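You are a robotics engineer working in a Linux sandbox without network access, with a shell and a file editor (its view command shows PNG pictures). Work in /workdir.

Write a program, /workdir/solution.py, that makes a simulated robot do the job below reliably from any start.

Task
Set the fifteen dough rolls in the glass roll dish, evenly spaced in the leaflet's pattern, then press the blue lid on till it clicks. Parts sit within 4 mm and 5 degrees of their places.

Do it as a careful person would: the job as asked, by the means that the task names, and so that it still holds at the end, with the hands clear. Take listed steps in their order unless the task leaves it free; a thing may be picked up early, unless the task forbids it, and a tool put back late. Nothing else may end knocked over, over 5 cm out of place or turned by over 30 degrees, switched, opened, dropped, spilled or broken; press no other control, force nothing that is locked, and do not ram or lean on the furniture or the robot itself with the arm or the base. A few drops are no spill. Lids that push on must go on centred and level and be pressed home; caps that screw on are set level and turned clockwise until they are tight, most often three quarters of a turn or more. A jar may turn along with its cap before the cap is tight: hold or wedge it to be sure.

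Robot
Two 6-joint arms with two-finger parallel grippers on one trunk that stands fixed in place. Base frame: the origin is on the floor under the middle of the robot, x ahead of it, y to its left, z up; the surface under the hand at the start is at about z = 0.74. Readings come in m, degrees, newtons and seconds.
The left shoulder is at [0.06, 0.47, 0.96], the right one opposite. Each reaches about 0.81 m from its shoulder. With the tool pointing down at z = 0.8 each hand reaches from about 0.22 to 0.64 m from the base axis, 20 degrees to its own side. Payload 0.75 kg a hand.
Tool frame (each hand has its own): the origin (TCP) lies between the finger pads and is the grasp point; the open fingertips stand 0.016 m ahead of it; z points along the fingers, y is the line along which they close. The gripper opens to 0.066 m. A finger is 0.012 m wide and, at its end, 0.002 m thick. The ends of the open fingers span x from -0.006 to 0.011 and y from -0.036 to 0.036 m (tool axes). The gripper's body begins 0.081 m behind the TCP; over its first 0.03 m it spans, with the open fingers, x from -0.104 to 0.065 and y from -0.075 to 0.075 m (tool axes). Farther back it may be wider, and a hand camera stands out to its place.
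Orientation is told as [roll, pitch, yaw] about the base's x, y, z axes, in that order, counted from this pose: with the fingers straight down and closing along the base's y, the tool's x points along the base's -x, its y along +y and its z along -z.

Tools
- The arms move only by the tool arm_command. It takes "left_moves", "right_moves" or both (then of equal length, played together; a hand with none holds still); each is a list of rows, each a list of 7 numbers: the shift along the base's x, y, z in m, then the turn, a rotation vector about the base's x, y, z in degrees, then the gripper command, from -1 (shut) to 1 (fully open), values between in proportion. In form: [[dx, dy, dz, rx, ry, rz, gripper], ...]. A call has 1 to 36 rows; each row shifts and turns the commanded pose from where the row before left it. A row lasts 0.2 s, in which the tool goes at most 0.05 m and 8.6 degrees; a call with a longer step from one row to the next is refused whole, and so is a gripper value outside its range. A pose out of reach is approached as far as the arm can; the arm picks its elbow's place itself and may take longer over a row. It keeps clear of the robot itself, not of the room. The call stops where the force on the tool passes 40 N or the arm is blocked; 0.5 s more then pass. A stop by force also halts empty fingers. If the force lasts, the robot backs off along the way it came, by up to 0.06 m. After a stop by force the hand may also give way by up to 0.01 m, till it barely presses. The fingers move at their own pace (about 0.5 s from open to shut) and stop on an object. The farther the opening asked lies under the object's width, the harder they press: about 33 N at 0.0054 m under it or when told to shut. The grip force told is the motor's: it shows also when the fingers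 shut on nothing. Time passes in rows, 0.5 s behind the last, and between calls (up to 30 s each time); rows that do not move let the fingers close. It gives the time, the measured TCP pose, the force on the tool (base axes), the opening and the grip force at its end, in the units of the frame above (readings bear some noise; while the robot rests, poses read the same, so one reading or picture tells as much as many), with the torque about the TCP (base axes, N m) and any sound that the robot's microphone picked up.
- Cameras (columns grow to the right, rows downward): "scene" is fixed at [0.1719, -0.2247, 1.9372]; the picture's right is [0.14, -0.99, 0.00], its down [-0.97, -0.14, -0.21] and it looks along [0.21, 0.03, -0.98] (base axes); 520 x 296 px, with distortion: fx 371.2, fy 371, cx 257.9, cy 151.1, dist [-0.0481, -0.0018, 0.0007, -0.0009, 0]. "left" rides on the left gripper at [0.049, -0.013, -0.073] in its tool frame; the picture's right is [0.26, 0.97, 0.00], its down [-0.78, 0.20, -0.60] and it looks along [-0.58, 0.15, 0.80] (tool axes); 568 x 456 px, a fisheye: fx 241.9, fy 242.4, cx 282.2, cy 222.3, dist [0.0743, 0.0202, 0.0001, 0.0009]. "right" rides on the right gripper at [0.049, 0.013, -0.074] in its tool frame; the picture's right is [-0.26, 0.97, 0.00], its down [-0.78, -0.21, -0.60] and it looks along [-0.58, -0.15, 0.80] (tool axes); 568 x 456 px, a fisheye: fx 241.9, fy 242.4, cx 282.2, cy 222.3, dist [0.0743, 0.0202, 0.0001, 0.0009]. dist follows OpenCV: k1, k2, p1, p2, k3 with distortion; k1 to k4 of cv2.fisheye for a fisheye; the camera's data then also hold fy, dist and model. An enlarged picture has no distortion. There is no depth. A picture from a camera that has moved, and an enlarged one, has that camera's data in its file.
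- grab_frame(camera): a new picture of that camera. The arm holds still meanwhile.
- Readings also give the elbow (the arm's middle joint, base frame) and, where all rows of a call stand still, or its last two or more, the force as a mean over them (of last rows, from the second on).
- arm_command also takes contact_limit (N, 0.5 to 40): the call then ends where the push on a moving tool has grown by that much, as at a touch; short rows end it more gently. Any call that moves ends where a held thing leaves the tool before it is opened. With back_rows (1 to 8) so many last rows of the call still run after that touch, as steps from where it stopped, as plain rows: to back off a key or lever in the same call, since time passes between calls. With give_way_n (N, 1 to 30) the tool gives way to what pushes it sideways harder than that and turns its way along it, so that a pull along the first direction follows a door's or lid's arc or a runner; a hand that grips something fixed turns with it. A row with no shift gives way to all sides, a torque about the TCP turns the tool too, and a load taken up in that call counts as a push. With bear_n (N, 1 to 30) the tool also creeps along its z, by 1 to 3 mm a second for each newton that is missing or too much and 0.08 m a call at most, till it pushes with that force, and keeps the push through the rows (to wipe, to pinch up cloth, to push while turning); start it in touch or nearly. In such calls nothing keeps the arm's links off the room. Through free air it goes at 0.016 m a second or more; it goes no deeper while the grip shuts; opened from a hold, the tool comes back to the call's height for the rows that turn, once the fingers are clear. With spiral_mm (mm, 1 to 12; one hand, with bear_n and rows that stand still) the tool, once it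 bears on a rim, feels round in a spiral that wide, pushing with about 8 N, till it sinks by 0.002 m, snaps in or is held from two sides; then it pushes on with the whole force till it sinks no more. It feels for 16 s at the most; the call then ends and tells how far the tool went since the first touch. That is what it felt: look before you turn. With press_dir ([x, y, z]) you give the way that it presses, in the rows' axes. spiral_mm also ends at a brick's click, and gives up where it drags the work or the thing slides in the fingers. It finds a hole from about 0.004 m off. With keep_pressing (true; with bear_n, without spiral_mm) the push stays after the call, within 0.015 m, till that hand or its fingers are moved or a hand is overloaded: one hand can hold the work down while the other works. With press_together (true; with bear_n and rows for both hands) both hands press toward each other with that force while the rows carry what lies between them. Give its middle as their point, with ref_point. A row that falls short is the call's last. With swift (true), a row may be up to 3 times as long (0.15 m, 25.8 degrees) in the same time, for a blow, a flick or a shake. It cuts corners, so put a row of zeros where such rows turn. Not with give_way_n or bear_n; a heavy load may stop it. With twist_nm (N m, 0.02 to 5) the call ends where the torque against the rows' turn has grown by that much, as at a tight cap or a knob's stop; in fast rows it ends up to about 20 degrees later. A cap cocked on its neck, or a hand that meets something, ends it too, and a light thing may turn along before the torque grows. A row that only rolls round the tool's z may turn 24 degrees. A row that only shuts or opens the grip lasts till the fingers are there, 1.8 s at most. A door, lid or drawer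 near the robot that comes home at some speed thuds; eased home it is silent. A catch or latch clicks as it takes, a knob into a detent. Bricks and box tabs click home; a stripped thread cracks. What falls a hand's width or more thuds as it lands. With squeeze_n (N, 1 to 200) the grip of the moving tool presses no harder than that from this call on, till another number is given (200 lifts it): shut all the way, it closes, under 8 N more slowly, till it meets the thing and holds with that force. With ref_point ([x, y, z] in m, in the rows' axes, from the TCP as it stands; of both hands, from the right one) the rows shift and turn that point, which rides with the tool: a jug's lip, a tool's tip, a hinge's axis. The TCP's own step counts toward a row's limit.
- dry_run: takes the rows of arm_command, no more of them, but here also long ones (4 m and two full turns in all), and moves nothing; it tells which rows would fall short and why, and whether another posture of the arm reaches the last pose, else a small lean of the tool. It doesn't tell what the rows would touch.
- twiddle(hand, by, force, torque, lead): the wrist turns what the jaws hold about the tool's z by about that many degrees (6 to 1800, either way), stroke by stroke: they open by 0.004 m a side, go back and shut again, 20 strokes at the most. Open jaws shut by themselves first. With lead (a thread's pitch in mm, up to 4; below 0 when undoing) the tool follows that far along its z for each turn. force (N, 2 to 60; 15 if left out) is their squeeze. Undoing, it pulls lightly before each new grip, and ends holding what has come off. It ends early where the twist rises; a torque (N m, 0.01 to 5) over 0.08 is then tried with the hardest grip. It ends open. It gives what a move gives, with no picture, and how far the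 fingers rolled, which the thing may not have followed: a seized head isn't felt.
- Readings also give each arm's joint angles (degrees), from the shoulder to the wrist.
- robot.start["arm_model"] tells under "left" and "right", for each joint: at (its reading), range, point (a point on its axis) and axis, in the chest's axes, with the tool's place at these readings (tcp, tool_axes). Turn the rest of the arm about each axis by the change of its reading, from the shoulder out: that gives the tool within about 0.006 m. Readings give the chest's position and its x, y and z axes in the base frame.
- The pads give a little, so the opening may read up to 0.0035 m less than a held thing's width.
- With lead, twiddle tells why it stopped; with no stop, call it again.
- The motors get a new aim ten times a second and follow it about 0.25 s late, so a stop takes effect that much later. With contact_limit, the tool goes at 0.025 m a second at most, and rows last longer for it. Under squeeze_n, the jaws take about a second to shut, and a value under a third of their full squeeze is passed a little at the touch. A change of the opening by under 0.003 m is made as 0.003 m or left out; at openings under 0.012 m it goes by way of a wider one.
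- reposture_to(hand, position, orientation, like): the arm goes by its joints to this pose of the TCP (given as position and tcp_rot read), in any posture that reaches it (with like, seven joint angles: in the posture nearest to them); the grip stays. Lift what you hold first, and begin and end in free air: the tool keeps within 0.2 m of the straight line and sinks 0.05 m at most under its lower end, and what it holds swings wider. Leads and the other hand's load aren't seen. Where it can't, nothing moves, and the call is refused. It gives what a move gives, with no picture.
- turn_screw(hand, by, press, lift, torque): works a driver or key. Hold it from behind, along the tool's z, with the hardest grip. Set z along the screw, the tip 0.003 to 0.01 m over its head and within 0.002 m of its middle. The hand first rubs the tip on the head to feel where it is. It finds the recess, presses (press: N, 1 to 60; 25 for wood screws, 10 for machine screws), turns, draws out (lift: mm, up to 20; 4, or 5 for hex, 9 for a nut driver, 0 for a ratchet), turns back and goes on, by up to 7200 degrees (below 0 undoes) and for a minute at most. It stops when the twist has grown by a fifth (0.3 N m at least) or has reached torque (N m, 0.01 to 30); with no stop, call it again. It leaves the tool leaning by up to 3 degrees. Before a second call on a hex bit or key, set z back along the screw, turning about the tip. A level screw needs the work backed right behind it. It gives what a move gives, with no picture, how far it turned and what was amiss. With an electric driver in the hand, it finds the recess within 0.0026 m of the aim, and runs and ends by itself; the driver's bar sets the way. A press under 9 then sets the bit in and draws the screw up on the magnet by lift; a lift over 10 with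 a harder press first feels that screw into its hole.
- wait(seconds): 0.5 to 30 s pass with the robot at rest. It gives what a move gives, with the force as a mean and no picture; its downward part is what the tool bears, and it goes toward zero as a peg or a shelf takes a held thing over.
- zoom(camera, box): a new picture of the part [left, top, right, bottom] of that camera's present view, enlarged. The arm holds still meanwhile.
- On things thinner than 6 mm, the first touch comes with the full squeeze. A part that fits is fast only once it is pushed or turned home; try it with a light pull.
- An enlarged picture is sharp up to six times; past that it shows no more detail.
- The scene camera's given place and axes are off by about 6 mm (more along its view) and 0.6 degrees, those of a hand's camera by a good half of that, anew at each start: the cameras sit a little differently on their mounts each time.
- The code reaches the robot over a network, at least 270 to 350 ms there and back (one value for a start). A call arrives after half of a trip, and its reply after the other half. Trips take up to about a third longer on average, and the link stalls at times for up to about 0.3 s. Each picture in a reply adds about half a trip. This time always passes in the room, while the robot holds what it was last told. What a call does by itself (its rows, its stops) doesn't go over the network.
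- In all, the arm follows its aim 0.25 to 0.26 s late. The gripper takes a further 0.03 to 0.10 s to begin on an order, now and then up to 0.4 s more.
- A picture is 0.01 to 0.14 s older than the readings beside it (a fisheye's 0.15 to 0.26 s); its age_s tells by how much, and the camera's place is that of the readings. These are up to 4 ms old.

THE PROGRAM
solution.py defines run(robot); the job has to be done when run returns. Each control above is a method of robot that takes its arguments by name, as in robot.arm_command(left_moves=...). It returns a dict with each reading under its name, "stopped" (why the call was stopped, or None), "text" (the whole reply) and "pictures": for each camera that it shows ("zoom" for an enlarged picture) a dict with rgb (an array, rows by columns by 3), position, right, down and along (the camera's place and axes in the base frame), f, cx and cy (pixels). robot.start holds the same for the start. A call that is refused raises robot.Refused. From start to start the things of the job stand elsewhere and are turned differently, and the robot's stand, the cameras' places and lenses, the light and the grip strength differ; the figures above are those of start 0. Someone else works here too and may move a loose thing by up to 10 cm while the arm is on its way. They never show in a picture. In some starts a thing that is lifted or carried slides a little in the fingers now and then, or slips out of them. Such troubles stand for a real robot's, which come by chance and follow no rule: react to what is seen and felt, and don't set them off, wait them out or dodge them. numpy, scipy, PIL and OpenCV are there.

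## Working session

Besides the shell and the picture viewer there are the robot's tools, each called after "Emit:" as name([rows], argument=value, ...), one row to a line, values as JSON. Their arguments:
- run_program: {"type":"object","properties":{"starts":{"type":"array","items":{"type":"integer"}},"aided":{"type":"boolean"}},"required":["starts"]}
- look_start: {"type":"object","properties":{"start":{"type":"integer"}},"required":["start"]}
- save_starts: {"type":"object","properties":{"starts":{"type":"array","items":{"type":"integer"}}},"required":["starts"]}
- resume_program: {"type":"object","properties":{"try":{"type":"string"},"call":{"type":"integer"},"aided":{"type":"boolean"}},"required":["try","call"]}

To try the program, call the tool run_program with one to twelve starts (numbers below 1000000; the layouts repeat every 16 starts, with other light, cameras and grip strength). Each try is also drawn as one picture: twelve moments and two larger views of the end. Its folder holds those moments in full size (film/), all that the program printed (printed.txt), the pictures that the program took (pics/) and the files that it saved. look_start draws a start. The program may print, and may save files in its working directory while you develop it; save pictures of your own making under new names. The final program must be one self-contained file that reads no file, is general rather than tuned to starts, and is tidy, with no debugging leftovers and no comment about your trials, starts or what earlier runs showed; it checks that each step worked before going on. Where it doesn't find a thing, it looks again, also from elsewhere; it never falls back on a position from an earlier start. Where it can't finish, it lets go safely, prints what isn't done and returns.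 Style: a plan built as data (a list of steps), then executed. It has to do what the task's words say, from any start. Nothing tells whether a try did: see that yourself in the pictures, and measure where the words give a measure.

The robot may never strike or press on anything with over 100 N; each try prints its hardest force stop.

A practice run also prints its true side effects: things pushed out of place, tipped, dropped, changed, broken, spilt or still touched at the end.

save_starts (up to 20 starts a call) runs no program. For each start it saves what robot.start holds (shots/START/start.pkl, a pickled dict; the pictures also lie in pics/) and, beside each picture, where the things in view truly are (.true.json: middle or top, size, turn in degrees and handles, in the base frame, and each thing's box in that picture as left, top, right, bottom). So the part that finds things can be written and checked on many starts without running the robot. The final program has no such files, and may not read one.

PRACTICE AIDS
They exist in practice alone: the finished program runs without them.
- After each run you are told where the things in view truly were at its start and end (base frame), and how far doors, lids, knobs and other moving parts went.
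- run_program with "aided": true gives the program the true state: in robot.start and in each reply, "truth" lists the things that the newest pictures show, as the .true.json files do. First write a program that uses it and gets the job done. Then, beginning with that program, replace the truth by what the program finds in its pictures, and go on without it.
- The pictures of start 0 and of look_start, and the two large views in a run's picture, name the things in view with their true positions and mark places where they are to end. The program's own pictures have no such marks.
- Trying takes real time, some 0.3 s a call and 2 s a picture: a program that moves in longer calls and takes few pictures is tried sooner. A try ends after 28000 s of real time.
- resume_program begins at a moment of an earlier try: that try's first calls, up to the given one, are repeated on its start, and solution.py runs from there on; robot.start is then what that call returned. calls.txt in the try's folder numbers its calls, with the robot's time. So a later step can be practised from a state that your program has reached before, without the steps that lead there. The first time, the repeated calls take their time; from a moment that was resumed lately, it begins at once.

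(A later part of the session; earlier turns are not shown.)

```bash
cd /workdir; cat src/p7_job.py; cat dev/wrap.py dev/build.sh dev/hand.py dev/drop.py
```

```text
# --------------------------------------------------------------------- job

# Poses of the left hand, in metres and degrees; the right hand's are their mirror images.
PARK = (0.32, 0.5, 1.0, 0, 0, 0)
SWEEP = [(0.34, 0.20, 1.00, 0, 20, 0), (0.30, 0.30, 0.93, -20, -15, -30), (0.43, 0.28, 0.95, -15, 0, -55),
         (0.47, 0.22, 0.98, 10, -18, 10), (0.44, 0.12, 0.91, -10, -15, -20), (0.33, 0.08, 0.94, 15, 0, 35),
         (0.36, 0.12, 0.97, -15, 10, -90), (0.31, 0.15, 0.96, 0, 8, -130), (0.40, 0.34, 1.00, -5, 18, -15)]
SWEEP_RIGHT_END = [(0.42, 0.42, 0.97, 0, -15, -15), (0.44, 0.60, 1.02, 0, 15, 15), (0.44, 0.68, 1.00, 0, 10, -60)]
BEFORE_GIVING, GIVING = (0.39, 0.15, 0.93, 0, 0, 0), (0.39, 0.01, 0.93, -90, 0, 0)
BEFORE_RECEIVING, RECEIVING = (0.39, 0.22, 0.95, 0, 0, 90), (0.39, 0.01, 0.93, -90, 0, 90)
SIDE_STEPS = [(0.09, 0.0, 0.0), (-0.07, 0.0, 0.0)]  # for the receiving hand to judge how far off a roll is
# Poses of the right hand from the middle of the dish's rim.
OVER_DISH = [(0.03, 0.10, 0.12, 0, 15, 0), (0.0, 0.05, 0.11, 0, 0, 100), (0.0, -0.05, 0.11, 0, 0, -80),
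             (0.03, -0.10, 0.12, 0, 15, 0)]
# Poses of the left hand from there.
BESIDE_DISH = [(0.04, 0.30, 0.15, -38, -8, -100), (-0.05, 0.29, 0.16, -38, -8, -80)]
LID_TURNING_X = 0.41
ROLL_GRIP, LID_GRIP, LID_PRESSES = 3, 200, (14, 22, 30)  # newtons
DROP = 0.001
MOVES_PER_ROLL = 8
PATIENCE = 36  # surveys and troubles in all


def mirrored(arm, pose):
    return in_degrees(*np.multiply(pose, [1, arm.side, 1, arm.side, 1, arm.side]))


def around(thing, poses, higher=0.0):
    return [shifted(in_degrees(*pose), thing.middle + UP * higher) for pose in poses]


class Job:
    """The steps of the job, and what is known between them."""

    def __init__(self, robot):
        self.left, self.right = self.arms = [Arm(robot, hand) for hand in ("left", "right")]
        self.scene, self.surveys, self.missed = None, 0, []
        self.lid_in_hand, self.lid_spot = None, None

    # ---- getting about

    def other(self, arm):
        return self.right if arm is self.left else self.left

    def travel(self, arm, *poses, load=np.zeros((0, 3))):
        """Go through the poses, as low as keeps the hand and the points of its load clear of everything."""
        self.park(self.other(arm))
        points = np.vstack([hand_points(arm.opening), load])
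        for height in np.arange(0.84, 0.97, 0.01):
            path = np.array([arm.pose(), *poses])
            path[:, 2] = np.maximum(path[:, 2], height)
            between = np.linspace(path[:-1], path[1:], 14).reshape(-1, 6)
            swept = np.array([pose[:3] + points @ attitude(pose).T for pose in between])
            if self.scene.clearance(swept, but=arm.load).min() > 0.015:
                break
        arm.move(*path, poses[-1])

    @staticmethod
    def park(arm):
        """Draw the hand back, upward or, if it lies level, along its fingers, and take it off to its side."""
        pose, parked = arm.pose(), mirrored(arm, PARK)
        if distance(pose[:3], parked[:3]) > 0.03:
            fingers = attitude(pose)[:, 2]
            back = shifted(pose, UP * max(0.9 - pose[2], 0) - 0.07 * fingers * (fingers[2] > -0.5))
            arm.move(*[back][:arm.joints_at(back, arm.joints) is not None], parked)

    @staticmethod
    def view_from(arm, pose):
        arm.move(pose, rest=2)
        return arm.look()

    def views_from(self, arm, poses):
        """Pictures from those of the poses that the hand reaches."""
        return [self.view_from(arm, pose) for pose in poses if arm.reaches(pose)]

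    # ---- looking

    def survey(self):
        """Look the table over with both hands, each time from a little elsewhere, and find everything on it."""
        self.surveys += 1
        elsewhere, views = np.random.default_rng(self.surveys), []
        for arm, sweep in (self.left, SWEEP), (self.right, SWEEP + SWEEP_RIGHT_END):
            self.park(self.other(arm))
            self.park(arm)
            arm.opening = OPEN
            changes = elsewhere.uniform(-1, 1, (len(sweep), 6)) * [0.02, 0.02, 0.0, 4, 4, 15] * (self.surveys > 1)
            views += self.views_from(arm, [mirrored(arm, pose) for pose in sweep + changes])
        scene = Scene(views, calibrate(self.arms, views))
        scene.find_rolls(views + self.look_over_dish(scene))
        self.scene = scene

    def look_over_dish(self, scene):
        views = self.views_from(self.right, around(scene.dish, OVER_DISH))
        scene.dish = located("dish", DISH.fit(views, scene.dish, rise=0.002, tilt=0.003))
        return views

    def see_dish(self, view, goal):
        """Say where a goal in the dish is now. If this view leaves a doubt, look from all sides and come back."""
        scene, before, back = self.scene, self.scene.dish, self.right.pose()
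        if DISH.fit([view], before, search=0.003)[1] < 0.25:
            inside = [roll for roll in scene.rolls if scene.in_dish(roll.centre)]
            self.travel(self.right, around(before, OVER_DISH)[0])
            self.look_over_dish(scene)
            for roll in inside:
                roll.centre = scene.dish.world(before.local(roll.centre))
            self.travel(self.right, back)
        return scene.dish.world(before.local(goal))

    def see_roll(self, views, roll, search=0.008, rise=0.0002):
        """Measure a roll anew. A faint outline counts only if its place and colours are as expected.

        A roll that was missed once, and that a survey has found at the same spot since, is known to be there.
        """
        centre, match, _ = fit_roll(views, roll.centre, search, rise, roll.axis, roll.kind)
        doubt = 20 * distance(centre, roll.centre) + 0.04 * unlikeness(appearance(views, centre), roll.kind)
        if match > min(doubt, 0.25) or any(arm.load is roll for arm in self.arms):
            roll.centre = centre
        elif all(distance(roll.centre, spot) > 0.005 for spot in self.missed):
            self.missed.append(roll.centre)
            raise Trouble(f"a {roll.kind} roll is not where it was")

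    def see_held(self, view):
        """Where the held roll's centre is in the tool frame."""
        self.check_hold(view.arm)
        axis = view.tool_axes @ view.arm.load_axis
        centre = fit_roll([view], view.tool_point + view.tool_axes @ HELD, 0.003, 0.003, axis)[0]
        centre = view.position + (centre - view.position) * 0.984
        return (centre - view.tool_point) @ view.tool_axes * [1, 0, 1]

    def see_held_lid(self, others=(), search=0.006):
        """Measure how the lid sits in the right hand, with other views besides that hand's; say where it is."""
        self.check_hold(self.right)
        tool = Placement(*self.right.tool())
        lid = Placement(tool.axes @ self.lid_in_hand.axes, tool.world(self.lid_in_hand.middle))
        lid = located("lid", fit_lid([self.right.look(), *others], lid, search))
        self.lid_in_hand = Placement(tool.axes.T @ lid.axes, tool.local(lid.middle))
        return lid

    def check_seat(self, lid, higher):
        """The lid must be centred and level on the dish, and at most so much higher than when closed."""
        seat = self.scene.seat()
        off, level = seat.local(lid.middle), lid.axes[:, 2] @ seat.axes[:, 2] > np.cos(np.radians(2.5))
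        if not (level and np.all(np.abs(off[:2]) < [0.007, 0.005]) and off[2] < higher):
            raise Trouble("the lid does not sit centred and level on the dish")

    # ---- handling a roll

    @staticmethod
    def holds(arm):
        return 0.03 < arm.width < 0.047 if isinstance(arm.load, Roll) else 0.01 < arm.width < 0.02

    def check_hold(self, arm):
        if not self.holds(arm):
            raise Trouble(f"the {arm.hand} hand has lost its hold")

    def close_in(self, arm, roll, grip, away, rise=0.0002, held=HELD, other_views=()):
        """From HOVER away, come up to a roll, looking twice on the way, and grip it gently."""
        self.see_roll([arm.look(), *other_views], roll, max(0.008, rise), rise)
        pose = holding(grip, roll.centre + away * NEAR, held)
        arm.move(pose, pace=0.015)
        arm.trim(pose[:3], across=0.002, upright=0.004)
        self.see_roll([arm.look(), *other_views], roll, 0.005, rise / 2)
        pose = holding(grip, roll.centre, held)
        arm.move(shifted(pose, away * 0.002), pace=0.012)
        arm.trim(pose[:3], across=0.0015, upright=0.002)
        arm.load, arm.load_axis = roll, roll.axis @ arm.tool()[0]
        arm.set_fingers(0.0, squeeze_n=ROLL_GRIP)
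        self.check_hold(arm)

    def take(self, arm, roll, grip):
        if self.scene.upright(roll.centre):
            roll.centre[2] = self.scene.ground(roll.centre) + FOOT
        arm.opening = opening_for(self.scene, roll)
        self.travel(arm, holding(grip, roll.centre + UP * HOVER))
        self.close_in(arm, roll, grip, UP)
        arm.move(holding(grip, roll.centre + UP * HOVER), pace=0.015)
        self.check_hold(arm)

    def leave(self, arm, grip, goal, drop=DROP):
        """Lower the held roll till its centre is `drop` above the goal, and let it go."""
        self.travel(arm, holding(grip, goal + UP * HOVER))
        view, precise = arm.look(), self.scene.in_dish(goal)
        held = self.see_held(view)
        if precise:
            goal = self.see_dish(view, goal)
        for height, across, upright in (NEAR, 0.0015, 0.004), (drop, 0.0012 if precise else 0.002, 0.001):
            pose = holding(grip, goal + UP * height, held)
            arm.move(shifted(pose, UP * 0.002), pace=0.012)
            arm.trim(pose[:3], across, upright)
        if precise:
            arm.trim(holding(grip, goal + UP * drop, self.see_held(arm.look()))[:3], upright=0.002)
        self.check_hold(arm)
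        arm.load.centre, arm.load.axis, arm.load = goal.copy(), UP, None
        arm.set_fingers(LEAVING)
        arm.move(shifted(arm.pose(), UP * 0.012), pace=0.003, rest=0)
        arm.move(shifted(pose, UP * HOVER), pace=0.015)

    def put_on_board(self, arm):
        """Set the held roll down on the board: if it stood upright, near the right hand, else well in the open."""
        if attitude(arm.pose())[2, 2] > -0.5:
            arm.move(mirrored(arm, BEFORE_RECEIVING))
        upright = self.scene.upright(arm.load.centre)
        spot = free_spot(self.scene, arm.load, [arm, self.right] if upright else [arm])
        grip = setting_grip(self.scene, arm, spot).pose
        if grip is None or self.scene.clearance(spot + UP * 0.01, but=arm.load) < RADIUS:
            raise Trouble(f"the {arm.hand} hand finds no room on the board")
        tilt = np.arccos(min(attitude(grip)[2] @ arm.load_axis, 1.0))
        lowest = RADIUS * np.sin(min(np.arcsin(FOOT / RADIUS) + tilt, np.pi / 2))
        self.leave(arm, grip, spot, (lowest if upright else RADIUS) - FOOT + DROP)

    def pass_on(self, giver):
        """Pass the held roll to the other hand, which faces this one, so that it is turned over."""
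        roll, receiver = giver.load, self.other(giver)
        self.travel(giver, mirrored(giver, BEFORE_GIVING))
        giver.move(mirrored(giver, GIVING), rest=2)
        self.check_hold(giver)
        axes, point = giver.tool()
        roll.centre, roll.axis = point + axes @ HELD, axes @ giver.load_axis
        grip, receiver.opening = mirrored(receiver, RECEIVING), OPEN
        away = -attitude(grip)[:, 2]
        waiting = holding(grip, roll.centre + away * HOVER)
        receiver.move(mirrored(receiver, BEFORE_RECEIVING))
        views = [self.view_from(receiver, shifted(waiting, shift)) for shift in SIDE_STEPS]
        receiver.move(waiting, rest=2)
        self.close_in(receiver, roll, grip, away, rise=0.012, other_views=views)
        giver.load = None
        giver.set_fingers(OPEN)
        self.park(giver)

    def set_aside(self, roll):
        """Stand a roll on the board, by way of the other hand if it lies upside down; say if that was done."""
        options = []
        for arm in self.arms:
            other = self.other(arm)
            passed = attitude(mirrored(other, RECEIVING)).T @ attitude(mirrored(arm, GIVING))
            options.append((righting_grip(self.scene, arm, roll, np.eye(3)), arm, arm))
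            if roll.axis[2] < 0.3:
                options.append((righting_grip(self.scene, arm, roll, passed), arm, other))
        grip, taker, setter = min(options, key=lambda option: option[0].cost)
        if grip.pose is None:
            return False
        self.take(taker, roll, grip.pose)
        if setter is not taker:
            self.pass_on(taker)
        self.put_on_board(setter)
        return True

    def draw_out(self, roll):
        """Draw a roll that leaves no room for a grip into the open with the fingertips; say if that was done."""
        grip, arm = min(((pinch(self.scene, arm, roll), arm) for arm in self.arms), key=lambda option: option[0].cost)
        if grip.pose is None:
            return False
        arm.opening, away = PINCHING, -attitude(grip.pose)[:, 2]
        self.travel(arm, holding(grip.pose, roll.centre + away * HOVER, grip.held))
        self.close_in(arm, roll, grip.pose, away, held=grip.held)
        arm.load, drawn = None, shifted(arm.pose(), way_out(self.scene, arm, roll))
        arm.move(drawn, pace=0.004, rest=3)
        arm.set_fingers(PINCHING)
        arm.move(shifted(drawn, away * HOVER), pace=0.012)
        self.survey()
        return True

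    def carry_to_place(self, roll, limit):
        """Bring a roll to a vacant place of its kind, if that costs less than the limit; say if that was done."""
        scene, arm = self.scene, self.right
        numbers = scene.vacant(roll)
        for number in sorted(numbers, key=lambda number: (scene.off_place(roll, number) > 0.03, -abs(GRID[number]).sum())):
            taking, leaving = upright_carry(scene, arm, roll, scene.place(number))
            if taking.cost + leaving.cost < limit:
                self.take(arm, roll, taking.pose)
                self.leave(arm, leaving.pose, scene.place(number))
                self.see_roll([arm.look()], roll)
                return True
        return False

    def advance(self, roll):
        """Do for this roll what it needs next; say if there was a way."""
        upright = self.scene.upright(roll.centre)
        if upright and self.carry_to_place(roll, 30 if self.scene.in_dish(roll.centre) else 9):
            return True
        if not self.set_aside(roll):
            return upright and self.carry_to_place(roll, np.inf)
        if upright:
            self.carry_to_place(roll, np.inf)
        else:
            self.survey()
        return True

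    # ---- the steps of the plan

    def set_rolls(self, count):
        """Set rolls, those next at hand first, till so many places of the pattern are filled."""
        for _ in range(MOVES_PER_ROLL):
            scene = self.scene
            settled = scene.settled().values()
            if len(settled) >= count:
                return
            loose = sorted((roll for roll in scene.rolls if roll not in settled), key=lambda roll: (
                not scene.in_dish(roll.centre), not scene.upright(roll.centre), distance(roll.centre, self.right.shoulder)))
            if not any(way(roll) for way in (self.advance, self.draw_out) for roll in loose):
                raise Trouble("neither hand gets at the rolls that are left" if loose else "a roll is missing")
        raise Trouble("the rolls do not come to rest at their places")

    def check_pattern(self):
        """Measure all rolls in the dish from several sides, and set anew those that are off."""
        for _ in range(4):
            self.travel(self.right, around(self.scene.dish, OVER_DISH)[0])
            views = self.look_over_dish(self.scene)
            for roll in self.scene.rolls:
                roll.centre, match, _ = fit_roll(views, roll.centre, kind=roll.kind)
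                look = appearance(views, roll.centre)
                if match < 0.1 or min(LOOKS, key=lambda kind: unlikeness(look, kind)) != roll.kind:
                    raise Trouble(f"a {roll.kind} roll is not at its place")
            if len(self.scene.settled()) == len(GRID):
                return
            self.set_rolls(len(GRID))
        raise Trouble("the rolls do not stay at their places")

    def take_lid(self):
        """Grip the lid by its fin and lift it a little."""
        scene, arm = self.scene, self.right
        arm.opening = 0.05
        self.travel(arm, lid_grip(scene.lid, HOVER))
        for height in NEAR, 0.0:
            scene.lid = located("lid", LID.fit([arm.look()], scene.lid, rise=0.002), least_match=0.55)
            arm.move(lid_grip(scene.lid, height + 0.002), pace=0.012)
            arm.trim(lid_grip(scene.lid, height)[:3], across=0.001, upright=0.0015)
        arm.load, self.lid_spot = scene.lid, self.lid_spot or scene.lid
        tool = Placement(*arm.tool())
        self.lid_in_hand = Placement(tool.axes.T @ scene.lid.axes, tool.local(scene.lid.middle))
        arm.set_fingers(0.0, squeeze_n=LID_GRIP)
        self.check_hold(arm)
        arm.move(shifted(lid_grip(scene.lid), UP * 0.012), pace=0.006)
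        self.see_held_lid()

    def holding_lid(self, lid):
        """The pose nearest the present one that gives the held lid this placement, either way round."""
        spin = self.right.pose()[5]
        poses = []
        for half_turn in 0.0, np.pi:
            axes = lid.axes @ turn(UP * half_turn) @ self.lid_in_hand.axes.T
            poses.append(pose_of(axes, lid.middle - axes @ self.lid_in_hand.middle, spin))
        return min(poses, key=lambda pose: abs(pose[5] - spin) + abs(pose[5] - np.pi / 4) / 2)

    def carry_lid(self, goal):
        """Bring the lid to just above the goal; it turns in the open, between the robot's stand and the leaflet."""
        start, end = self.right.pose(), shifted(self.holding_lid(goal), UP * 0.03)
        turning = np.array([start, end])
        turning[:, :3] = LID_TURNING_X, min(start[1], end[1]), min(start[2], end[2])
        outline = self.lid_in_hand.world(np.vstack([LID.points * scale for scale in (1, 0.5)]))
        self.travel(self.right, *turning, end, load=outline)
        self.check_hold(self.right)

    def lower_lid(self, goal):
        arm, pose = self.right, self.holding_lid(goal)
        for height in 0.016, 0.012:
            arm.move(shifted(pose, UP * (height + 0.002)), pace=0.006)
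            arm.trim(pose[:3] + UP * height)
        arm.move(pose, pace=0.004, rest=3)

    def set_lid(self):
        """Lay the lid on the dish, centred and level, with the left hand's camera watching it."""
        seat = self.scene.seat()
        self.carry_lid(seat)
        self.see_held_lid(self.views_from(self.left, around(self.scene.dish, BESIDE_DISH)), search=0.015)
        self.right.heard = ""
        self.lower_lid(seat)
        self.check_seat(self.see_held_lid([self.left.look()]), higher=0.007)
        self.park(self.left)

    def clicked(self):
        return "snap" in self.right.heard

    def press_lid(self):
        """Press on the lid's fin, harder each time, till it clicks."""
        for force in LID_PRESSES:
            if not self.clicked():
                self.right.send([self.right.order] * 10, bear_n=force)
        if not self.clicked():
            raise Trouble("the lid does not click")

    def check_lid(self):
        """Let go of the lid and see that it stays home on the dish."""
        self.let_go(self.right)
        views = self.views_from(self.right, around(self.scene.dish, OVER_DISH, higher=0.05))
        self.check_seat(located("lid", find_lid(views)), higher=0.004)

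    @staticmethod
    def let_go(arm):
        if arm.load is not None:
            arm.load = None
            arm.set_fingers(min(arm.width + 0.03, OPEN))
            arm.move(shifted(arm.pose(), UP * HOVER), pace=0.015)

    def clear_hands(self):
        for arm in self.arms:
            self.park(arm)

    # ---- after a trouble

    def put_down(self):
        """Set down whatever is still held: a roll on the board, the lid where it was."""
        for arm in self.arms:
            if arm.opening > 0:
                continue
            if not self.holds(arm) or arm.load is self.other(arm).load and self.holds(self.other(arm)):
                arm.load = None
                arm.set_fingers(TAKING)
            elif isinstance(arm.load, Roll):
                self.park(self.other(arm))
                self.put_on_board(arm)
            else:
                self.put_lid_back()

    def put_lid_back(self):
        self.right.move(shifted(self.right.pose(), UP * 0.015), pace=0.005)
        self.carry_lid(self.lid_spot)
        with suppress(Trouble):
            self.see_held_lid()
        self.lower_lid(self.lid_spot)
        self.let_go(self.right)

    def uncover_dish(self):
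        """Look for a lid that has been lifted, and put it back if it lies on the dish or leans on it."""
        if self.lid_spot is not None:
            self.clear_hands()
            self.right.opening = OPEN
            poses = around(self.lid_spot, OVER_DISH, higher=0.13) + around(self.scene.dish, OVER_DISH, higher=0.08)
            self.scene.lid = located("lid", find_lid(self.views_from(self.right, poses)))
            if self.scene.lid.middle[2] > TABLE + 0.008:
                self.take_lid()
                self.put_lid_back()
            self.lid_spot = None

    def give_up(self):
        """Let go of what is held, as low as there is room for, and take the hands away."""
        for arm in self.arms:
            with suppress(Trouble):
                if arm.load is not None and not self.clicked():
                    axes, point = arm.tool()
                    load = [HELD + [0, 0, RADIUS]] if isinstance(arm.load, Roll) else self.lid_in_hand.world(LID.points)
                    room = self.scene.clearance(point + np.vstack([load, hand_points(OPEN)]) @ axes.T, but=arm.load)
                    arm.move(shifted(arm.pose(), -UP * max(room.min() - 0.006, 0)), pace=0.012)
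            with suppress(Trouble):
                self.let_go(arm)
                self.park(arm)


def run(robot):
    job = Job(robot)
    recovery = [("put down what is held", job.put_down),
                ("uncover the dish", job.uncover_dish)]
    work = [("look the table over", job.survey),
            *((f"set roll {count}", partial(job.set_rolls, count)) for count in range(1, len(GRID) + 1)),
            ("check the pattern", job.check_pattern),
            ("take the lid", job.take_lid),
            ("lay the lid on the dish", job.set_lid),
            ("press the lid home", job.press_lid)]
    finish = [("check the lid", job.check_lid),
              ("clear the hands", job.clear_hands)]
    plan, troubles = work + finish, 0
    while plan:
        name, step = plan[0]
        try:
            step()
            plan = plan[1:]
        except Trouble as trouble:
            print(f"Trouble in step '{name}': {trouble}.")
            troubles += 1
            if troubles + job.surveys >= PATIENCE:
                job.give_up()
                print("Not done:", ", ".join(name for name, _ in plan))
                return
            plan = finish if job.clicked() else recovery + work + finish
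    print("Done: the fifteen rolls are in the pattern and the lid has clicked.")

import pickle, time as _time, traceback
class _Log:
    def __init__(s, robot):
        s._r=robot; s.start=robot.start; s.Refused=robot.Refused; s.log=[('start',{},s._strip(robot.start))]; s.truth=robot.start.get('truth'); s.notes=[]
    def _strip(s,o):
        o=dict(o); o['pictures']={c:{k:v for k,v in p.items() if k!='rgb'} for c,p in o.get('pictures',{}).items()}; return o
    def __getattr__(s,name):
        def call(**k):
            o=getattr(s._r,name)(**k); s.log.append((name,k,s._strip(o))); s.truth=o.get('truth',s.truth)
            if o.get('stopped'): _say(f'   [call {len(s.log)-1} {name} stopped: {o["stopped"]}]')
            extra=[l for l in o['text'].split('\n') if not l.startswith(('left_','right_','chest','time_s','left joints','right joints','taken'))]
            if name=='arm_command' and extra: _say(f'   [call {len(s.log)-1}]',extra)
            return o
        return call
_R=[None]; _T=open('trace.txt','w')
def _say(*a): print(*a,file=_T,flush=True)
_print=print
def print(*a,**k):
    if 'file' not in k: _print(f'[{len(_R[0].log)-1}]',*a,file=_T,flush=True); _print(f'[{len(_R[0].log)-1}]',*a)
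    else: _print(*a,**k)
def _plain(x):
    if isinstance(x,Arm): return x.hand
    if isinstance(x,View): return 'view'
    if isinstance(x,(Roll,Placement,Scene)): return {k:_plain(v) for k,v in x.__dict__.items()}
    if isinstance(x,np.ndarray): return x.copy()
    if isinstance(x,(list,tuple)): return [_plain(v) for v in x]
    return x
def _spy(cls,name):
    f=getattr(cls,name,None)
    if f is None: return
    def g(self,*a,**k):
        r=_R[0]; note=dict(name=name,n0=len(r.log)-1,args=_plain(a),kw=_plain(list(k.items()))); r.notes.append(note)
        try: out=f(self,*a,**k); note['out']=_plain(out); return out
        except Trouble as t: note['trouble']=str(t); raise
        finally:
            note.update(n1=len(r.log)-1,after=_plain(a))
            if cls is Job and self.scene is not None:
                note['dish']=_plain(self.scene.dish)
                if name in('survey','check_pattern'): note['scene']=_plain(self.scene); note['cal']={x.hand:(x.offsets,x.mount,x.stand) for x in self.arms}
            if cls is Arm: note['tool']=self.tool(); note['hand']=self.hand
    setattr(cls,name,g)
for _n in ('survey','see_dish','see_roll','see_held','take','leave','set_aside','carry_to_place','put_down','put_on_board','pass_on','check_pattern','take_lid','set_lid','press_lid','see_held_lid','check_seat','uncover_dish','put_lid_back','check_lid','close_in','draw_out'): _spy(Job,_n)
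_spy(Arm,'trim')
_run=run
def run(robot):
    np.set_printoptions(precision=4,suppress=True,linewidth=200)
    r=_R[0]=_Log(robot); t=_time.process_time()
    try: _run(r)
    except Exception: print(traceback.format_exc())
    finally: pickle.dump(r.log,open('log.pkl','wb')); pickle.dump(r.notes,open('notes.pkl','wb')); _print(f'calls {len(r.log)} cpu {_time.process_time()-t:.0f}s')
#!/bin/bash
cd /workdir; cat src/p*.py "$@" dev/wrap.py > solution.py; python3 -m py_compile solution.py && python3 -m pyflakes solution.py 2>/dev/null | head

# ---- development only: pass one poppy roll to and fro, then stop
def run(robot):
    job=Job(robot); job.survey(); sc=job.scene
    roll=min((r for r in sc.rolls if r.kind=='poppy'),key=lambda r:(r.axis[2]>0,-r.centre[1])); arm=job.left
    passed=attitude(mirrored(job.right,RECEIVING)).T@attitude(mirrored(arm,GIVING))
    job.take(arm,roll,righting_grip(sc,arm,roll,passed if roll.axis[2]<0.3 else np.eye(3)).pose)
    for k in range(6):
        if k: arm.move(mirrored(arm,BEFORE_RECEIVING))
        job.pass_on(arm); arm=job.other(arm)
        print('held',(1000*job.see_held(arm.look())).round(1),'width',arm.width,'axis',arm.load_axis.round(2))

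# ---- development only: open the fingers in mid-carry to exercise the recovery
_send=Arm.send; _D={}
def _dropping(self,orders,way=0.0,**options):
    if not _D:
        rng=np.random.default_rng(int(abs(self.robot.start['left_position'][0]*1e4+self.robot.start['right_position'][1]*1e7)))
        _D.update(rng=rng,rolls=sorted(rng.integers(3,45,ROLL_DROPS).tolist()),n=0,lid=LID_DROPS)
    rng=_D['rng']; k=None
    if self.load is not None and self.opening==0 and len(orders)>=7 and not options:
        high=[i for i,o in enumerate(orders[:36]) if self.chain(o+self.offsets,self.stand)[1][2]>0.825]
        if isinstance(self.load,Roll) and high:
            _D['n']+=1
            if _D['rolls'] and _D['n']>=_D['rolls'][0]: _D['rolls'].pop(0); k=high[rng.integers(len(high))]
        elif _D['lid'] and len(orders)>14 and high: _D['lid']-=1; k=int(rng.integers(2,len(orders)-3))
    if k is None: return _send(self,orders,way,**options)
    _send(self,orders[:k+1],way); self.opening=self.width+0.018; _send(self,[self.order]*2); self.opening=0.0; _send(self,[self.order]*2)
    raise Trouble(f'INJECTED drop of {type(self.load).__name__} at {self.tool()[1].round(3)} row {k}/{len(orders)}')
Arm.send=_dropping
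ROLL_DROPS,LID_DROPS=2,1
```

```bash
cd /workdir; cat dev/po.py dev/ho.py; ls runs | grep 017; for s in 5 101 53; do echo == $s; cat runs/017_start$s/printed.txt | tail -20; done
```

```text
import sys; sys.path.insert(0,'dev')
from sv import *
for run in sys.argv[1:]:
    N=notes(run)
    if not any(n['name']=='pass_on' for n in N): continue
    L,N,arms,V=views(run)
    for n in N:
        if n['name']!='pass_on': continue
        g=n['args'][0]; r='left' if g=='right' else 'right'; a,b=n['n0'],n['n1']
        sq=[k for k in range(a,b+1) if 'squeeze_n' in L[k][1]]
        if not sq: print(run,n.get('trouble')); continue
        k=sq[0]; W=[L[j][2][r+'_width'] for j in range(k,min(k+5,len(L))) if L[j][0]=='arm_command']
        A,G=V.arm(r,k),V.arm(g,k); ax,p=A.tool(); gx,gp=G.tool()
        held=[m['out'] for m in N if m['name']=='see_held' and m['n0']>b and 'out' in m][:1]
        sr=[m for m in N if m['name']=='see_roll' and a<m['n0']<b]
        est=sr[-1]['after'][1]['centre']
        print(run[5:],k,g,'giver w',L[k-1][2][g+'_width'],'recv',W,'| est in recv',mm((est-p)@ax),'in giver',mm((est-gp)@gx),'| later held',[mm(h) for h in held],'axis in recv',(sr[-1]['after'][1]['axis']@ax).round(2),'dt',round(L[k+2][2]['time_s']-L[k+1][2]['time_s'],1),n.get('trouble','')[:20])
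import sys; sys.path.insert(0,'dev')
from sv import *
run=sys.argv[1]; L,N,arms,V=views(run); ims=[]
for p in [n for n in N if n['name']=='pass_on'][int(sys.argv[2]):][:1]:
    a,b=p['n0'],p['n1']; sv_=[n for n in N if n['name']=='survey' and 'trouble' not in n and n['n0']<a][-1]; f=frame_of(truth_between(L,sv_['n0'],sv_['n1']),sv_['scene']['rolls'])
    sr=[m for m in N if m['name']=='see_roll' and a<m['n0']<b]; print([(m['args'][1]['centre'],m['after'][1]['centre'],m['after'][1]['axis']) for m in sr])
    for v in V.between(a,b):
        T=[t for t in truth_rolls(v.truth) if t['c'][2]>0.85]; print(v.n,[(f(t['c']),t['tilt']) for t in T],v.position)
        c=sr[0]['args'][1]['centre']; K=4; q=v.project(c).round().astype(int); x0,y0=np.maximum(q-65,0); im=cv2.resize(v.rgb[y0:y0+130,x0:x0+130],None,fx=K,fy=K,interpolation=cv2.INTER_CUBIC); im=cv2.copyMakeBorder(im,0,520-im.shape[0],0,520-im.shape[1],0)
        for c,col in (sr[0]['args'][1]['centre'],(255,0,0)),(sr[0]['after'][1]['centre'],(255,255,0)),(sr[-1]['after'][1]['centre'],(0,255,0)):
            r,s=S.facing(v,c,36); t=S.RADIUS/S.distance(c,v.position)
            for w in v.project(c+S.RADIUS*(r*np.sqrt(1-t*t)-t*s)): cv2.circle(im,tuple(((w-[x0,y0]+0.5)*K).round().astype(int).tolist()),2,col,-1)
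        cv2.putText(im,str(v.n),(5,20),0,0.7,(255,255,0),2); ims.append(im)
show('a',tile(ims,2))
017_start101
017_start110
017_start14
017_start37
017_start5
017_start53
017_start62
017_start94
== 5
  File "solution.py", line 1506, in run
    try: _run(r)
         ~~~~^^^
  File "solution.py", line 1456, in run
    job.pass_on(arm); arm=job.other(arm)
    ~~~~~~~~~~~^^^^^
  File "solution.py", line 1491, in g
    try: out=f(self,*a,**k); note['out']=_plain(out); return out
             ~^^^^^^^^^^^^^
  File "solution.py", line 1198, in pass_on
    giver.set_fingers(OPEN)
    ~~~~~~~~~~~~~~~~~^^^^^^
  File "solution.py", line 231, in set_fingers
    self.send([self.order] * 2, **options)
    ~~~~~~~~~^^^^^^^^^^^^^^^^^^^^^^^^^^^^^
  File "solution.py", line 183, in send
    raise Trouble(f"a move of the {self.hand} arm ended early: {reply['stopped'] or 'out of reach'}")
<run_path>.Trouble: a move of the right arm ended early: stopped in row 2 (left hand): the held thing left the tool; the commanded pose is now the measured one

calls 136 cpu 14s
== 101
  File "solution.py", line 1506, in run
    try: _run(r)
         ~~~~^^^
  File "solution.py", line 1456, in run
    job.pass_on(arm); arm=job.other(arm)
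    ~~~~~~~~~~~^^^^^
  File "solution.py", line 1491, in g
    try: out=f(self,*a,**k); note['out']=_plain(out); return out
             ~^^^^^^^^^^^^^
  File "solution.py", line 1198, in pass_on
    giver.set_fingers(OPEN)
    ~~~~~~~~~~~~~~~~~^^^^^^
  File "solution.py", line 231, in set_fingers
    self.send([self.order] * 2, **options)
    ~~~~~~~~~^^^^^^^^^^^^^^^^^^^^^^^^^^^^^
  File "solution.py", line 183, in send
    raise Trouble(f"a move of the {self.hand} arm ended early: {reply['stopped'] or 'out of reach'}")
<run_path>.Trouble: a move of the left arm ended early: stopped in row 2 (right hand): the held thing left the tool; the commanded pose is now the measured one

calls 78 cpu 13s
== 53
  File "solution.py", line 1456, in run
    job.pass_on(arm); arm=job.other(arm)
    ~~~~~~~~~~~^^^^^
  File "solution.py", line 1491, in g
    try: out=f(self,*a,**k); note['out']=_plain(out); return out
             ~^^^^^^^^^^^^^
  File "solution.py", line 1199, in pass_on
    self.park(giver)
    ~~~~~~~~~^^^^^^^
  File "solution.py", line 1036, in park
    arm.move(*[back][:arm.joints_at(back, arm.joints) is not None], parked)
    ~~~~~~~~^^^^^^^^^^^^^^^^^^^^^^^^^^^^^^^^^^^^^^^^^^^^^^^^^^^^^^^^^^^^^^^
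  File "solution.py", line 208, in move
    self.send(orders + orders[-1:] * rest, way)
    ~~~~~~~~~^^^^^^^^^^^^^^^^^^^^^^^^^^^^^^^^^^
  File "solution.py", line 183, in send
    raise Trouble(f"a move of the {self.hand} arm ended early: {reply['stopped'] or 'out of reach'}")
<run_path>.Trouble: a move of the right arm ended early: stopped in row 5 (left hand): the held thing left the tool; the commanded pose is now the measured one

calls 170 cpu 15s
```

```bash
cd /workdir; timeout 300 python3 dev/po.py runs/017_start5 runs/017_start101 runs/017_start53 runs/017_start37 runs/017_start62 runs/017_start94
```

```text
017_start5 78 left giver w 0.0355 recv [0.0424, 0.0352, 0.0352, 0.0352] | est in recv 0.0 -0.8 8.0 in giver 1.1 0.7 5.6 | later held ['3.3 0.0 8.8'] axis in recv [-0.01  0.01  1.  ] dt 5.5 
017_start5 96 right giver w 0.035 recv [0.0361, 0.0365, 0.0365, 0.0365] | est in recv 0.6 2.7 8.4 in giver -10.8 1.1 6.6 | later held ['-1.3 0.0 7.1'] axis in recv [ 0.   -0.02 -1.  ] dt 5.5 
017_start5 114 left giver w 0.0365 recv [0.042, 0.0378, 0.0372, 0.0372] | est in recv 3.3 -0.4 9.6 in giver -0.5 0.7 3.4 | later held ['-1.2 -0.0 6.6'] axis in recv [0.01 0.   1.  ] dt 5.6 Traceback (most recent call last):
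  File "/workdir/dev/po.py", line 17, in <module>
    print(run[5:],k,g,'giver w',L[k-1][2][g+'_width'],'recv',W,'| est in recv',mm((est-p)@ax),'in giver',mm((est-gp)@gx),'| later held',[mm(h) for h in held],'axis in recv',(sr[-1]['after'][1]['axis']@ax).round(2),'dt',round(L[k+2][2]['time_s']-L[k+1][2]['time_s'],1),n.get('trouble','')[:20])
                                                                                                                                                                                                                                 ~^^^^^
IndexError: list index out of range
```

```bash
cd /workdir; sed -i "s/,'dt',round(L\[k+2\]\[2\]\['time_s'\]-L\[k+1\]\[2\]\['time_s'\],1)//" dev/po.py; timeout 300 python3 dev/po.py runs/017_start5 runs/017_start101 runs/017_start53 runs/017_start37 runs/017_start62 runs/017_start94; cat dev/sv.py
```

```text
017_start5 78 left giver w 0.0355 recv [0.0424, 0.0352, 0.0352, 0.0352] | est in recv 0.0 -0.8 8.0 in giver 1.1 0.7 5.6 | later held ['3.3 0.0 8.8'] axis in recv [-0.01  0.01  1.  ] 
017_start5 96 right giver w 0.035 recv [0.0361, 0.0365, 0.0365, 0.0365] | est in recv 0.6 2.7 8.4 in giver -10.8 1.1 6.6 | later held ['-1.3 0.0 7.1'] axis in recv [ 0.   -0.02 -1.  ] 
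017_start5 114 left giver w 0.0365 recv [0.042, 0.0378, 0.0372, 0.0372] | est in recv 3.3 -0.4 9.6 in giver -0.5 0.7 3.4 | later held ['-1.2 -0.0 6.6'] axis in recv [0.01 0.   1.  ] 
017_start5 134 right giver w 0.0372 recv [0.0407, 0.034] | est in recv 0.8 -0.7 10.2 in giver -8.6 1.6 8.7 | later held [] axis in recv [ 0.01  0.01 -1.  ] a move of the right 
017_start101 76 left giver w 0.0356 recv [0.0429, 0.0261] | est in recv 1.3 -0.6 8.4 in giver 0.5 -2.1 8.0 | later held [] axis in recv [-0.01  0.01  1.  ] a move of the left a
017_start53 75 left giver w 0.0369 recv [0.0429, 0.0384, 0.0384, 0.0384] | est in recv 1.1 -0.8 8.7 in giver 0.3 2.9 7.1 | later held ['3.1 -0.0 8.2'] axis in recv [-0.01  0.    1.  ] 
017_start53 93 right giver w 0.0384 recv [0.0418, 0.0369, 0.0372, 0.0372] | est in recv 2.4 1.2 8.7 in giver -7.4 0.2 7.5 | later held ['1.7 -0.0 8.0'] axis in recv [ 0.   -0.01 -1.  ] 
017_start53 113 left giver w 0.0372 recv [0.0422, 0.0365, 0.0361, 0.0361] | est in recv 2.3 1.2 10.1 in giver -6.4 2.6 3.5 | later held ['3.1 -0.0 7.3'] axis in recv [ 0.02 -0.01  1.  ] 
017_start53 131 right giver w 0.0365 recv [0.0418, 0.0361, 0.0357, 0.0357] | est in recv 3.1 1.5 8.8 in giver -1.7 -0.1 3.6 | later held ['1.7 -0.0 8.2'] axis in recv [-0.01  0.01 -1.  ] 
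017_start53 149 left giver w 0.0357 recv [0.0429, 0.0388, 0.0388, 0.0384] | est in recv 2.7 -0.5 9.3 in giver -6.9 3.0 2.8 | later held ['-1.1 0.0 6.8'] axis in recv [0.   0.01 1.  ] 
017_start53 167 right giver w 0.0388 recv [0.0414, 0.0369, 0.0141] | est in recv 1.3 1.1 8.2 in giver -6.6 0.7 5.5 | later held [] axis in recv [ 0.02 -0.01 -1.  ] a move of the right 
017_start37 76 left giver w 0.0389 recv [0.0422, 0.0389, 0.0389, 0.0389] | est in recv 1.4 -0.2 9.3 in giver -0.1 -0.8 6.4 | later held ['0.8 -0.0 7.5'] axis in recv [0.   0.01 1.  ] 
017_start37 94 right giver w 0.0389 recv [0.0409, 0.0396, 0.0396, 0.0396] | est in recv 1.5 1.5 9.0 in giver -8.6 -2.0 8.4 | later held ['1.7 0.0 7.9'] axis in recv [ 0.02 -0.01 -1.  ] 
017_start37 112 left giver w 0.0396 recv [0.0419, 0.0389, 0.0389, 0.0389] | est in recv 0.9 0.1 8.6 in giver 2.8 -1.0 6.5 | later held ['-2.0 0.0 7.4'] axis in recv [ 0.02 -0.02  1.  ] 
017_start37 129 right giver w 0.0389 recv [0.0422, 0.037, 0.0376, 0.0376] | est in recv 1.6 0.5 9.7 in giver -0.8 -2.1 7.1 | later held ['0.4 -0.0 6.9'] axis in recv [-0.01  0.01 -1.  ] 
017_start37 147 left giver w 0.0376 recv [0.0403, 0.0393, 0.0393, 0.0393] | est in recv 2.0 -0.2 8.4 in giver -4.2 -0.2 7.1 | later held ['2.5 0.0 8.4'] axis in recv [-0.  0.  1.] 
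017_start37 165 right giver w 0.0396 recv [0.0422, 0.0389, 0.0389] | est in recv 2.3 0.8 8.3 in giver 3.0 -1.8 6.8 | later held ['-1.1 -0.0 6.5'] axis in recv [-0.01 -0.01 -1.  ] 
017_start62 77 left giver w 0.0393 recv [0.042, 0.0372, 0.0363, 0.0363] | est in recv 1.4 0.0 8.5 in giver -4.2 -2.7 2.8 | later held ['2.2 -0.0 7.5'] axis in recv [ 0.19 -0.16 -0.97] 
017_start62 95 right giver w 0.0363 recv [0.0395, 0.0393, 0.0393, 0.0393] | est in recv 2.7 1.3 9.6 in giver -8.9 -3.1 2.0 | later held ['1.7 0.0 9.5'] axis in recv [-0.16  0.2   0.97] 
017_start62 113 left giver w 0.0395 recv [0.0418, 0.0399, 0.0397, 0.0397] | est in recv 3.9 -0.5 9.3 in giver 2.3 -2.3 5.9 | later held ['2.8 0.0 8.5'] axis in recv [-0.2   0.17 -0.97] 
017_start62 133 right giver w 0.0399 recv [0.0397, 0.0393, 0.0393, 0.0393] | est in recv 1.6 0.8 8.6 in giver 5.2 -2.0 5.8 | later held ['1.0 0.0 7.9'] axis in recv [ 0.16 -0.19  0.97] 
017_start62 150 left giver w 0.0393 recv [0.042, 0.0399, 0.0397, 0.0397] | est in recv 1.9 -0.3 9.7 in giver 0.5 -2.3 5.3 | later held ['0.5 -0.0 7.8'] axis in recv [ 0.19 -0.16 -0.97] 
017_start62 168 right giver w 0.0399 recv [0.042, 0.0397, 0.0397] | est in recv 2.1 1.0 8.6 in giver 1.8 -2.3 6.8 | later held ['0.3 0.0 8.4'] axis in recv [-0.18  0.18  0.97] 
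017_start94 76 left giver w 0.0372 recv [0.043, 0.0391, 0.0377, 0.0377] | est in recv 2.2 -0.5 8.7 in giver -0.2 -0.3 9.2 | later held ['-0.2 -0.0 6.3'] axis in recv [-0.16 -0.08 -0.98] 
017_start94 94 right giver w 0.0377 recv [0.0428, 0.0356, 0.0354, 0.0354] | est in recv 0.4 0.8 8.7 in giver -5.7 -1.5 6.7 | later held ['1.4 0.0 7.9'] axis in recv [-0.1  -0.17  0.98] 
017_start94 111 left giver w 0.0354 recv [0.042, 0.0379, 0.0379, 0.0379] | est in recv 3.0 -1.1 10.5 in giver -11.9 -0.4 8.0 | later held ['-0.5 0.0 9.1'] axis in recv [ 0.18  0.09 -0.98] 
017_start94 130 right giver w 0.0381 recv [0.0428, 0.0381, 0.037, 0.0368] | est in recv 1.7 0.2 7.9 in giver 1.1 -1.7 9.1 | later held ['2.4 0.0 7.8'] axis in recv [0.08 0.17 0.98] 
017_start94 148 left giver w 0.037 recv [0.0406, 0.0382, 0.0381, 0.0381] | est in recv 2.4 -1.5 9.3 in giver -10.5 0.2 9.5 | later held ['1.6 -0.0 8.8'] axis in recv [-0.16 -0.07 -0.98] 
017_start94 166 right giver w 0.0382 recv [0.0428, 0.037, 0.0368] | est in recv 0.7 0.6 9.1 in giver 3.5 -1.5 8.8 | later held ['2.5 0.0 8.0'] axis in recv [-0.09 -0.18  0.98] 
# compare each survey's rolls with the truth
import sys; sys.path.insert(0,'dev')
from an import *
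def truth_between(L,a,b):
    T={}
    for k in range(a,b+1):
        if L[k][0]=='grab_frame':
            for t in truth_rolls(L[k][2].get('truth',[])): T[tuple(np.round(t['c'][:2],3))]=t
    return list(T.values())
def frame_of(T,rolls):
    T=np.array([t['c'] for t in T]); C=np.array([r['centre'] for r in rolls]); A=T[[np.argmin(S.distance(T,c)) for c in C]]; w=1/(1+(S.distance(A,C)/0.015)**4)
    for _ in range(5):
        ma,mc=np.average(A,0,w),np.average(C,0,w); R=Ro.align_vectors(C-mc,A-ma,weights=w)[0].as_matrix(); sh=mc-R@ma; w=1/(1+(np.linalg.norm(A@R.T+sh-C,axis=1)/0.0015)**2)
    return lambda c:R@c+sh
def scene_of(s):
    sc=object.__new__(S.Scene)
    for k,v in s.items(): setattr(sc,k,S.Placement(**v) if isinstance(v,dict) else [S.Roll(**{'axis':S.UP,**r}) for r in v] if k=='rolls' else v)
    return sc
def compare(sc,T):
    f=frame_of(T,[r.__dict__ for r in sc.rolls]); out=[]; errs=[]
    for t in T:
        r=min(sc.rolls,key=lambda r:S.distance(r.centre,f(t['c']))); e=S.distance(r.centre,f(t['c']))
        if e>0.015: out.append(f"MISSED {t['kind']} {t['c'].round(3)} tilt {t['tilt']}"); continue
        errs.append(e)
        if e>0.003 or (r.kind!=t['kind'] and t['tilt']<45) or sc.upright(r.centre)!=(t['tilt']<10): out.append(f"{t['kind']}->{r.kind} {t['c'].round(3)} tilt {t['tilt']} up {sc.upright(r.centre)} err {mm(r.centre-f(t['c']))}")
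    for r in sc.rolls:
        if min(S.distance(r.centre,f(t['c'])) for t in T)>0.015: out.append(f"FALSE {r.kind} {r.centre.round(3)}")
    return out,errs
if __name__=='__main__':
  for run in sys.argv[1:]:
    L=pickle.load(open(run+'/log.pkl','rb')); N=notes(run); good=0
    for n in N:
        if n['name']=='survey':
            if 'trouble' in n: print(run,n['n0'],'!!',n['trouble']); continue
            T=truth_between(L,n['n0'],n['n1']); sc=scene_of(n['scene']); out,errs=compare(sc,T)
            if out: print(run[5:],n['n0'],len(T),len(sc.rolls),'; '.join(out))
            else: good+=1
    print(run,'clean surveys',good)
```

```bash
cd /workdir; cat dev/tp.py; cat dev/an.py | head -60; cat dev/dry.py; for s in 14 110; do cat runs/017_start$s/printed.txt | tail -4; done
```

```text
# see_roll events against the truth: was the roll really there, and what did the program say
import sys; sys.path.insert(0,'dev')
from sv import *
for run in sys.argv[1:]:
    L=pickle.load(open(run+'/log.pkl','rb')); N=notes(run); f=None; k=0; prev=None
    for n in N:
        if n['name']=='survey' and 'trouble' not in n: T0=truth_between(L,n['n0'],n['n1']); f=frame_of(T0,n['scene']['rolls'])
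        if n['name'] in('take','pass_on'): k=0; ph=n['name']
        if n['name']=='leave': ph='leave'
        if n['name']!='see_roll' or ph=='pass_on': continue
        k+=1; c=n['args'][1]['centre']; T=truth_rolls(L[n['n0']][2].get('truth',[]))
        d=[(S.distance(f(t['c'])[:2],c[:2]),t) for t in T if t['kind']==n['args'][1]['kind']]; dm=min([x[0] for x in d]+[9])
        if 'trouble' in n or .012<dm: 
            if dm==9 and 'trouble' not in n and not T: tag='(no truth)'
            else: tag=''
            print(run[5:],n['n0'],ph,k,n['args'][1]['kind'],c.round(3),'nearest true %.0f mm'%(1000*dm),'SAID GONE' if 'trouble' in n else 'accepted',tag)
import sys; sys.path.insert(0,'dev')
from lib import *
def notes(run): return pickle.load(open(run+'/notes.pkl','rb'))
class Lazy:
    """views by call number, with the calibration valid at their time, made on demand"""
    def __init__(s,run,L,N):
        s.L=L; s.cals=[(n['n0'],n['cal']) for n in N if 'cal' in n and n['name']=='survey']; rb=types.SimpleNamespace(start=L[0][2]); s.arms={h:S.Arm(rb,h) for h in('left','right')}; s.files={}; s.cache={}
        files=[f for f in sorted(glob.glob(f'{run}/pics/*.png'),key=lambda f:int(os.path.basename(f).split('_')[0])) if not os.path.basename(f).startswith('000')]
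        for n,(nm,k,o) in enumerate(L):
            for c in (o.get('pictures',{}) if n else []): s.files[n,c]=files.pop(0)
    def arm(s,h,n):
        import copy
        a=copy.copy(s.arms[h]); m=n
        while 'left_position' not in s.L[m][2]: m-=1
        a.read(s.L[m][2]); a.offsets,a.mount,a.stand=[c for n0,c in s.cals if n0<n][-1][h]; return a
    def between(s,a,b): return [s[n] for n in range(a+1,b+1) if s.L[n][0]=='grab_frame']
    def __getitem__(s,n):
        if n not in s.cache:
            if len(s.cache)>60: s.cache.clear()
            c=s.L[n][1]['camera']; p=dict(s.L[n][2]['pictures'][c]); p['rgb']=cv2.imread(s.files[n,c])[...,::-1].copy(); v=s.cache[n]=S.View(p,s.arm(c,n)); v.n=n; v.truth=s.L[n][2].get('truth')
        return s.cache[n]
def views(run):
    L=pickle.load(open(run+'/log.pkl','rb')); N=notes(run); V=Lazy(run,L,N); return L,N,V.arms,V
def truth_at(L,n):
    while 'truth' not in L[n][2]: n-=1
    return L[n][2]['truth']
def mm(x): return ' '.join('%.1f'%(1000*a) for a in x)
if __name__=='__main__':
    run=sys.argv[1]; L=pickle.load(open(run+'/log.pkl','rb')); N=notes(run); a,b=(int(sys.argv[2]),int(sys.argv[3])) if len(sys.argv)>3 else (0,1e9)
    for n in N:
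        if not a<=n['n0']<=b: continue
        k=n['name']; s=f"{n['n0']}-{n['n1']} {k} "
        if k=='trim': s='      '+s+n['hand'][0]+' err '+mm(n['tool'][1]-n['args'][0])
        elif k=='see_roll': s='    '+s+n['args'][1]['kind']+' moved '+mm(n['after'][1]['centre']-n['args'][1]['centre'])
        elif k=='see_held': s='    '+s+mm(n.get('out',[]))
        elif k=='see_dish': s='    '+s+mm(n['dish']['middle'])+' %.2f'%np.degrees(np.arctan2(n['dish']['axes'][1,0],n['dish']['axes'][0,0]))
        elif k=='take': s='  '+s+f"{n['args'][0]} {n['args'][1]['kind']} {n['args'][1]['centre'].round(3)} {np.degrees(n['args'][2][3:]).round()}"
        elif k=='leave': s='  '+s+f"{n['args'][0]} {np.degrees(n['args'][1][3:]).round()} -> {n['args'][2].round(3)}"
        if '-s' in sys.argv and s.startswith('   ') and 'trouble' not in n: continue
        print(s,'!! '+n['trouble'] if 'trouble' in n else '')
# play the plan on each first survey with the moves stubbed; prints the grips' costs
import sys; sys.path.insert(0,'dev')
from sv import *
for run in sys.argv[1:]:
    L,N,arms,V=views(run); n=[n for n in N if n['name']=='survey' and 'trouble' not in n][0]; sc=scene_of(n['scene'])
    j=object.__new__(S.Job); j.left,j.right=j.arms=[V.arm(h,n['n1']) for h in('left','right')]; j.scene=sc; log=[]
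    def room(arm,roll,pose,op): return 1000*sc.clearance(pose[:3]+S.hand_points(op)@S.attitude(pose).T,but=roll).min()
    def take(arm,roll,grip): arm.load=roll; arm.load_axis=roll.axis@S.attitude(grip); log.append('%s%.0f'%(arm.hand[0],room(arm,roll,grip,S.opening_for(sc,roll))))
    def leave(arm,grip,goal,drop=0): log[-1]+='>%.0f'%room(arm,arm.load,grip,S.LEAVING); arm.load.centre=goal.copy(); arm.load.axis=S.UP; arm.load=None
    def pass_on(g):
        o=j.other(g); o.load,g.load=g.load,None; o.load_axis=S.attitude(S.mirrored(o,S.RECEIVING)).T@S.attitude(S.mirrored(g,S.GIVING))@g.load_axis; log[-1]+='P'
    j.take,j.leave,j.pass_on=take,leave,pass_on; j.survey=lambda:log.append('S'); j.see_roll=lambda *a:None; j.draw_out=lambda r:log.append('TUG')
    for a in j.arms: a.look=lambda:None; a.move=lambda *a,**k:None
    try:
        for c in range(1,16): j.set_rolls(c)
    except S.Trouble as t: log.append('!! '+str(t))
    re=[]
    for num,r in sorted(sc.settled().items()):
        worst=0
        for d in ([.003,.003,0],[-.003,-.003,0],[.003,-.003,0],[-.003,.003,0]):
            r.centre=sc.place(num)+d; t,l=S.upright_carry(sc,j.right,r,sc.place(num)); worst=max(worst,t.cost+l.cost)
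        r.centre=sc.place(num); re.append('%.0f'%worst)
    log.append('| redo '+' '.join(re))
    print(run[5:],int(run.split('start')[1])%16,' '.join(log),flush=True)
    raise Trouble(f"a {roll.kind} roll is not where it was")
<run_path>.Trouble: a poppy roll is not where it was

calls 59 cpu 12s
    raise Trouble(f"a {roll.kind} roll is not where it was")
<run_path>.Trouble: a poppy roll is not where it was

calls 59 cpu 12s
```

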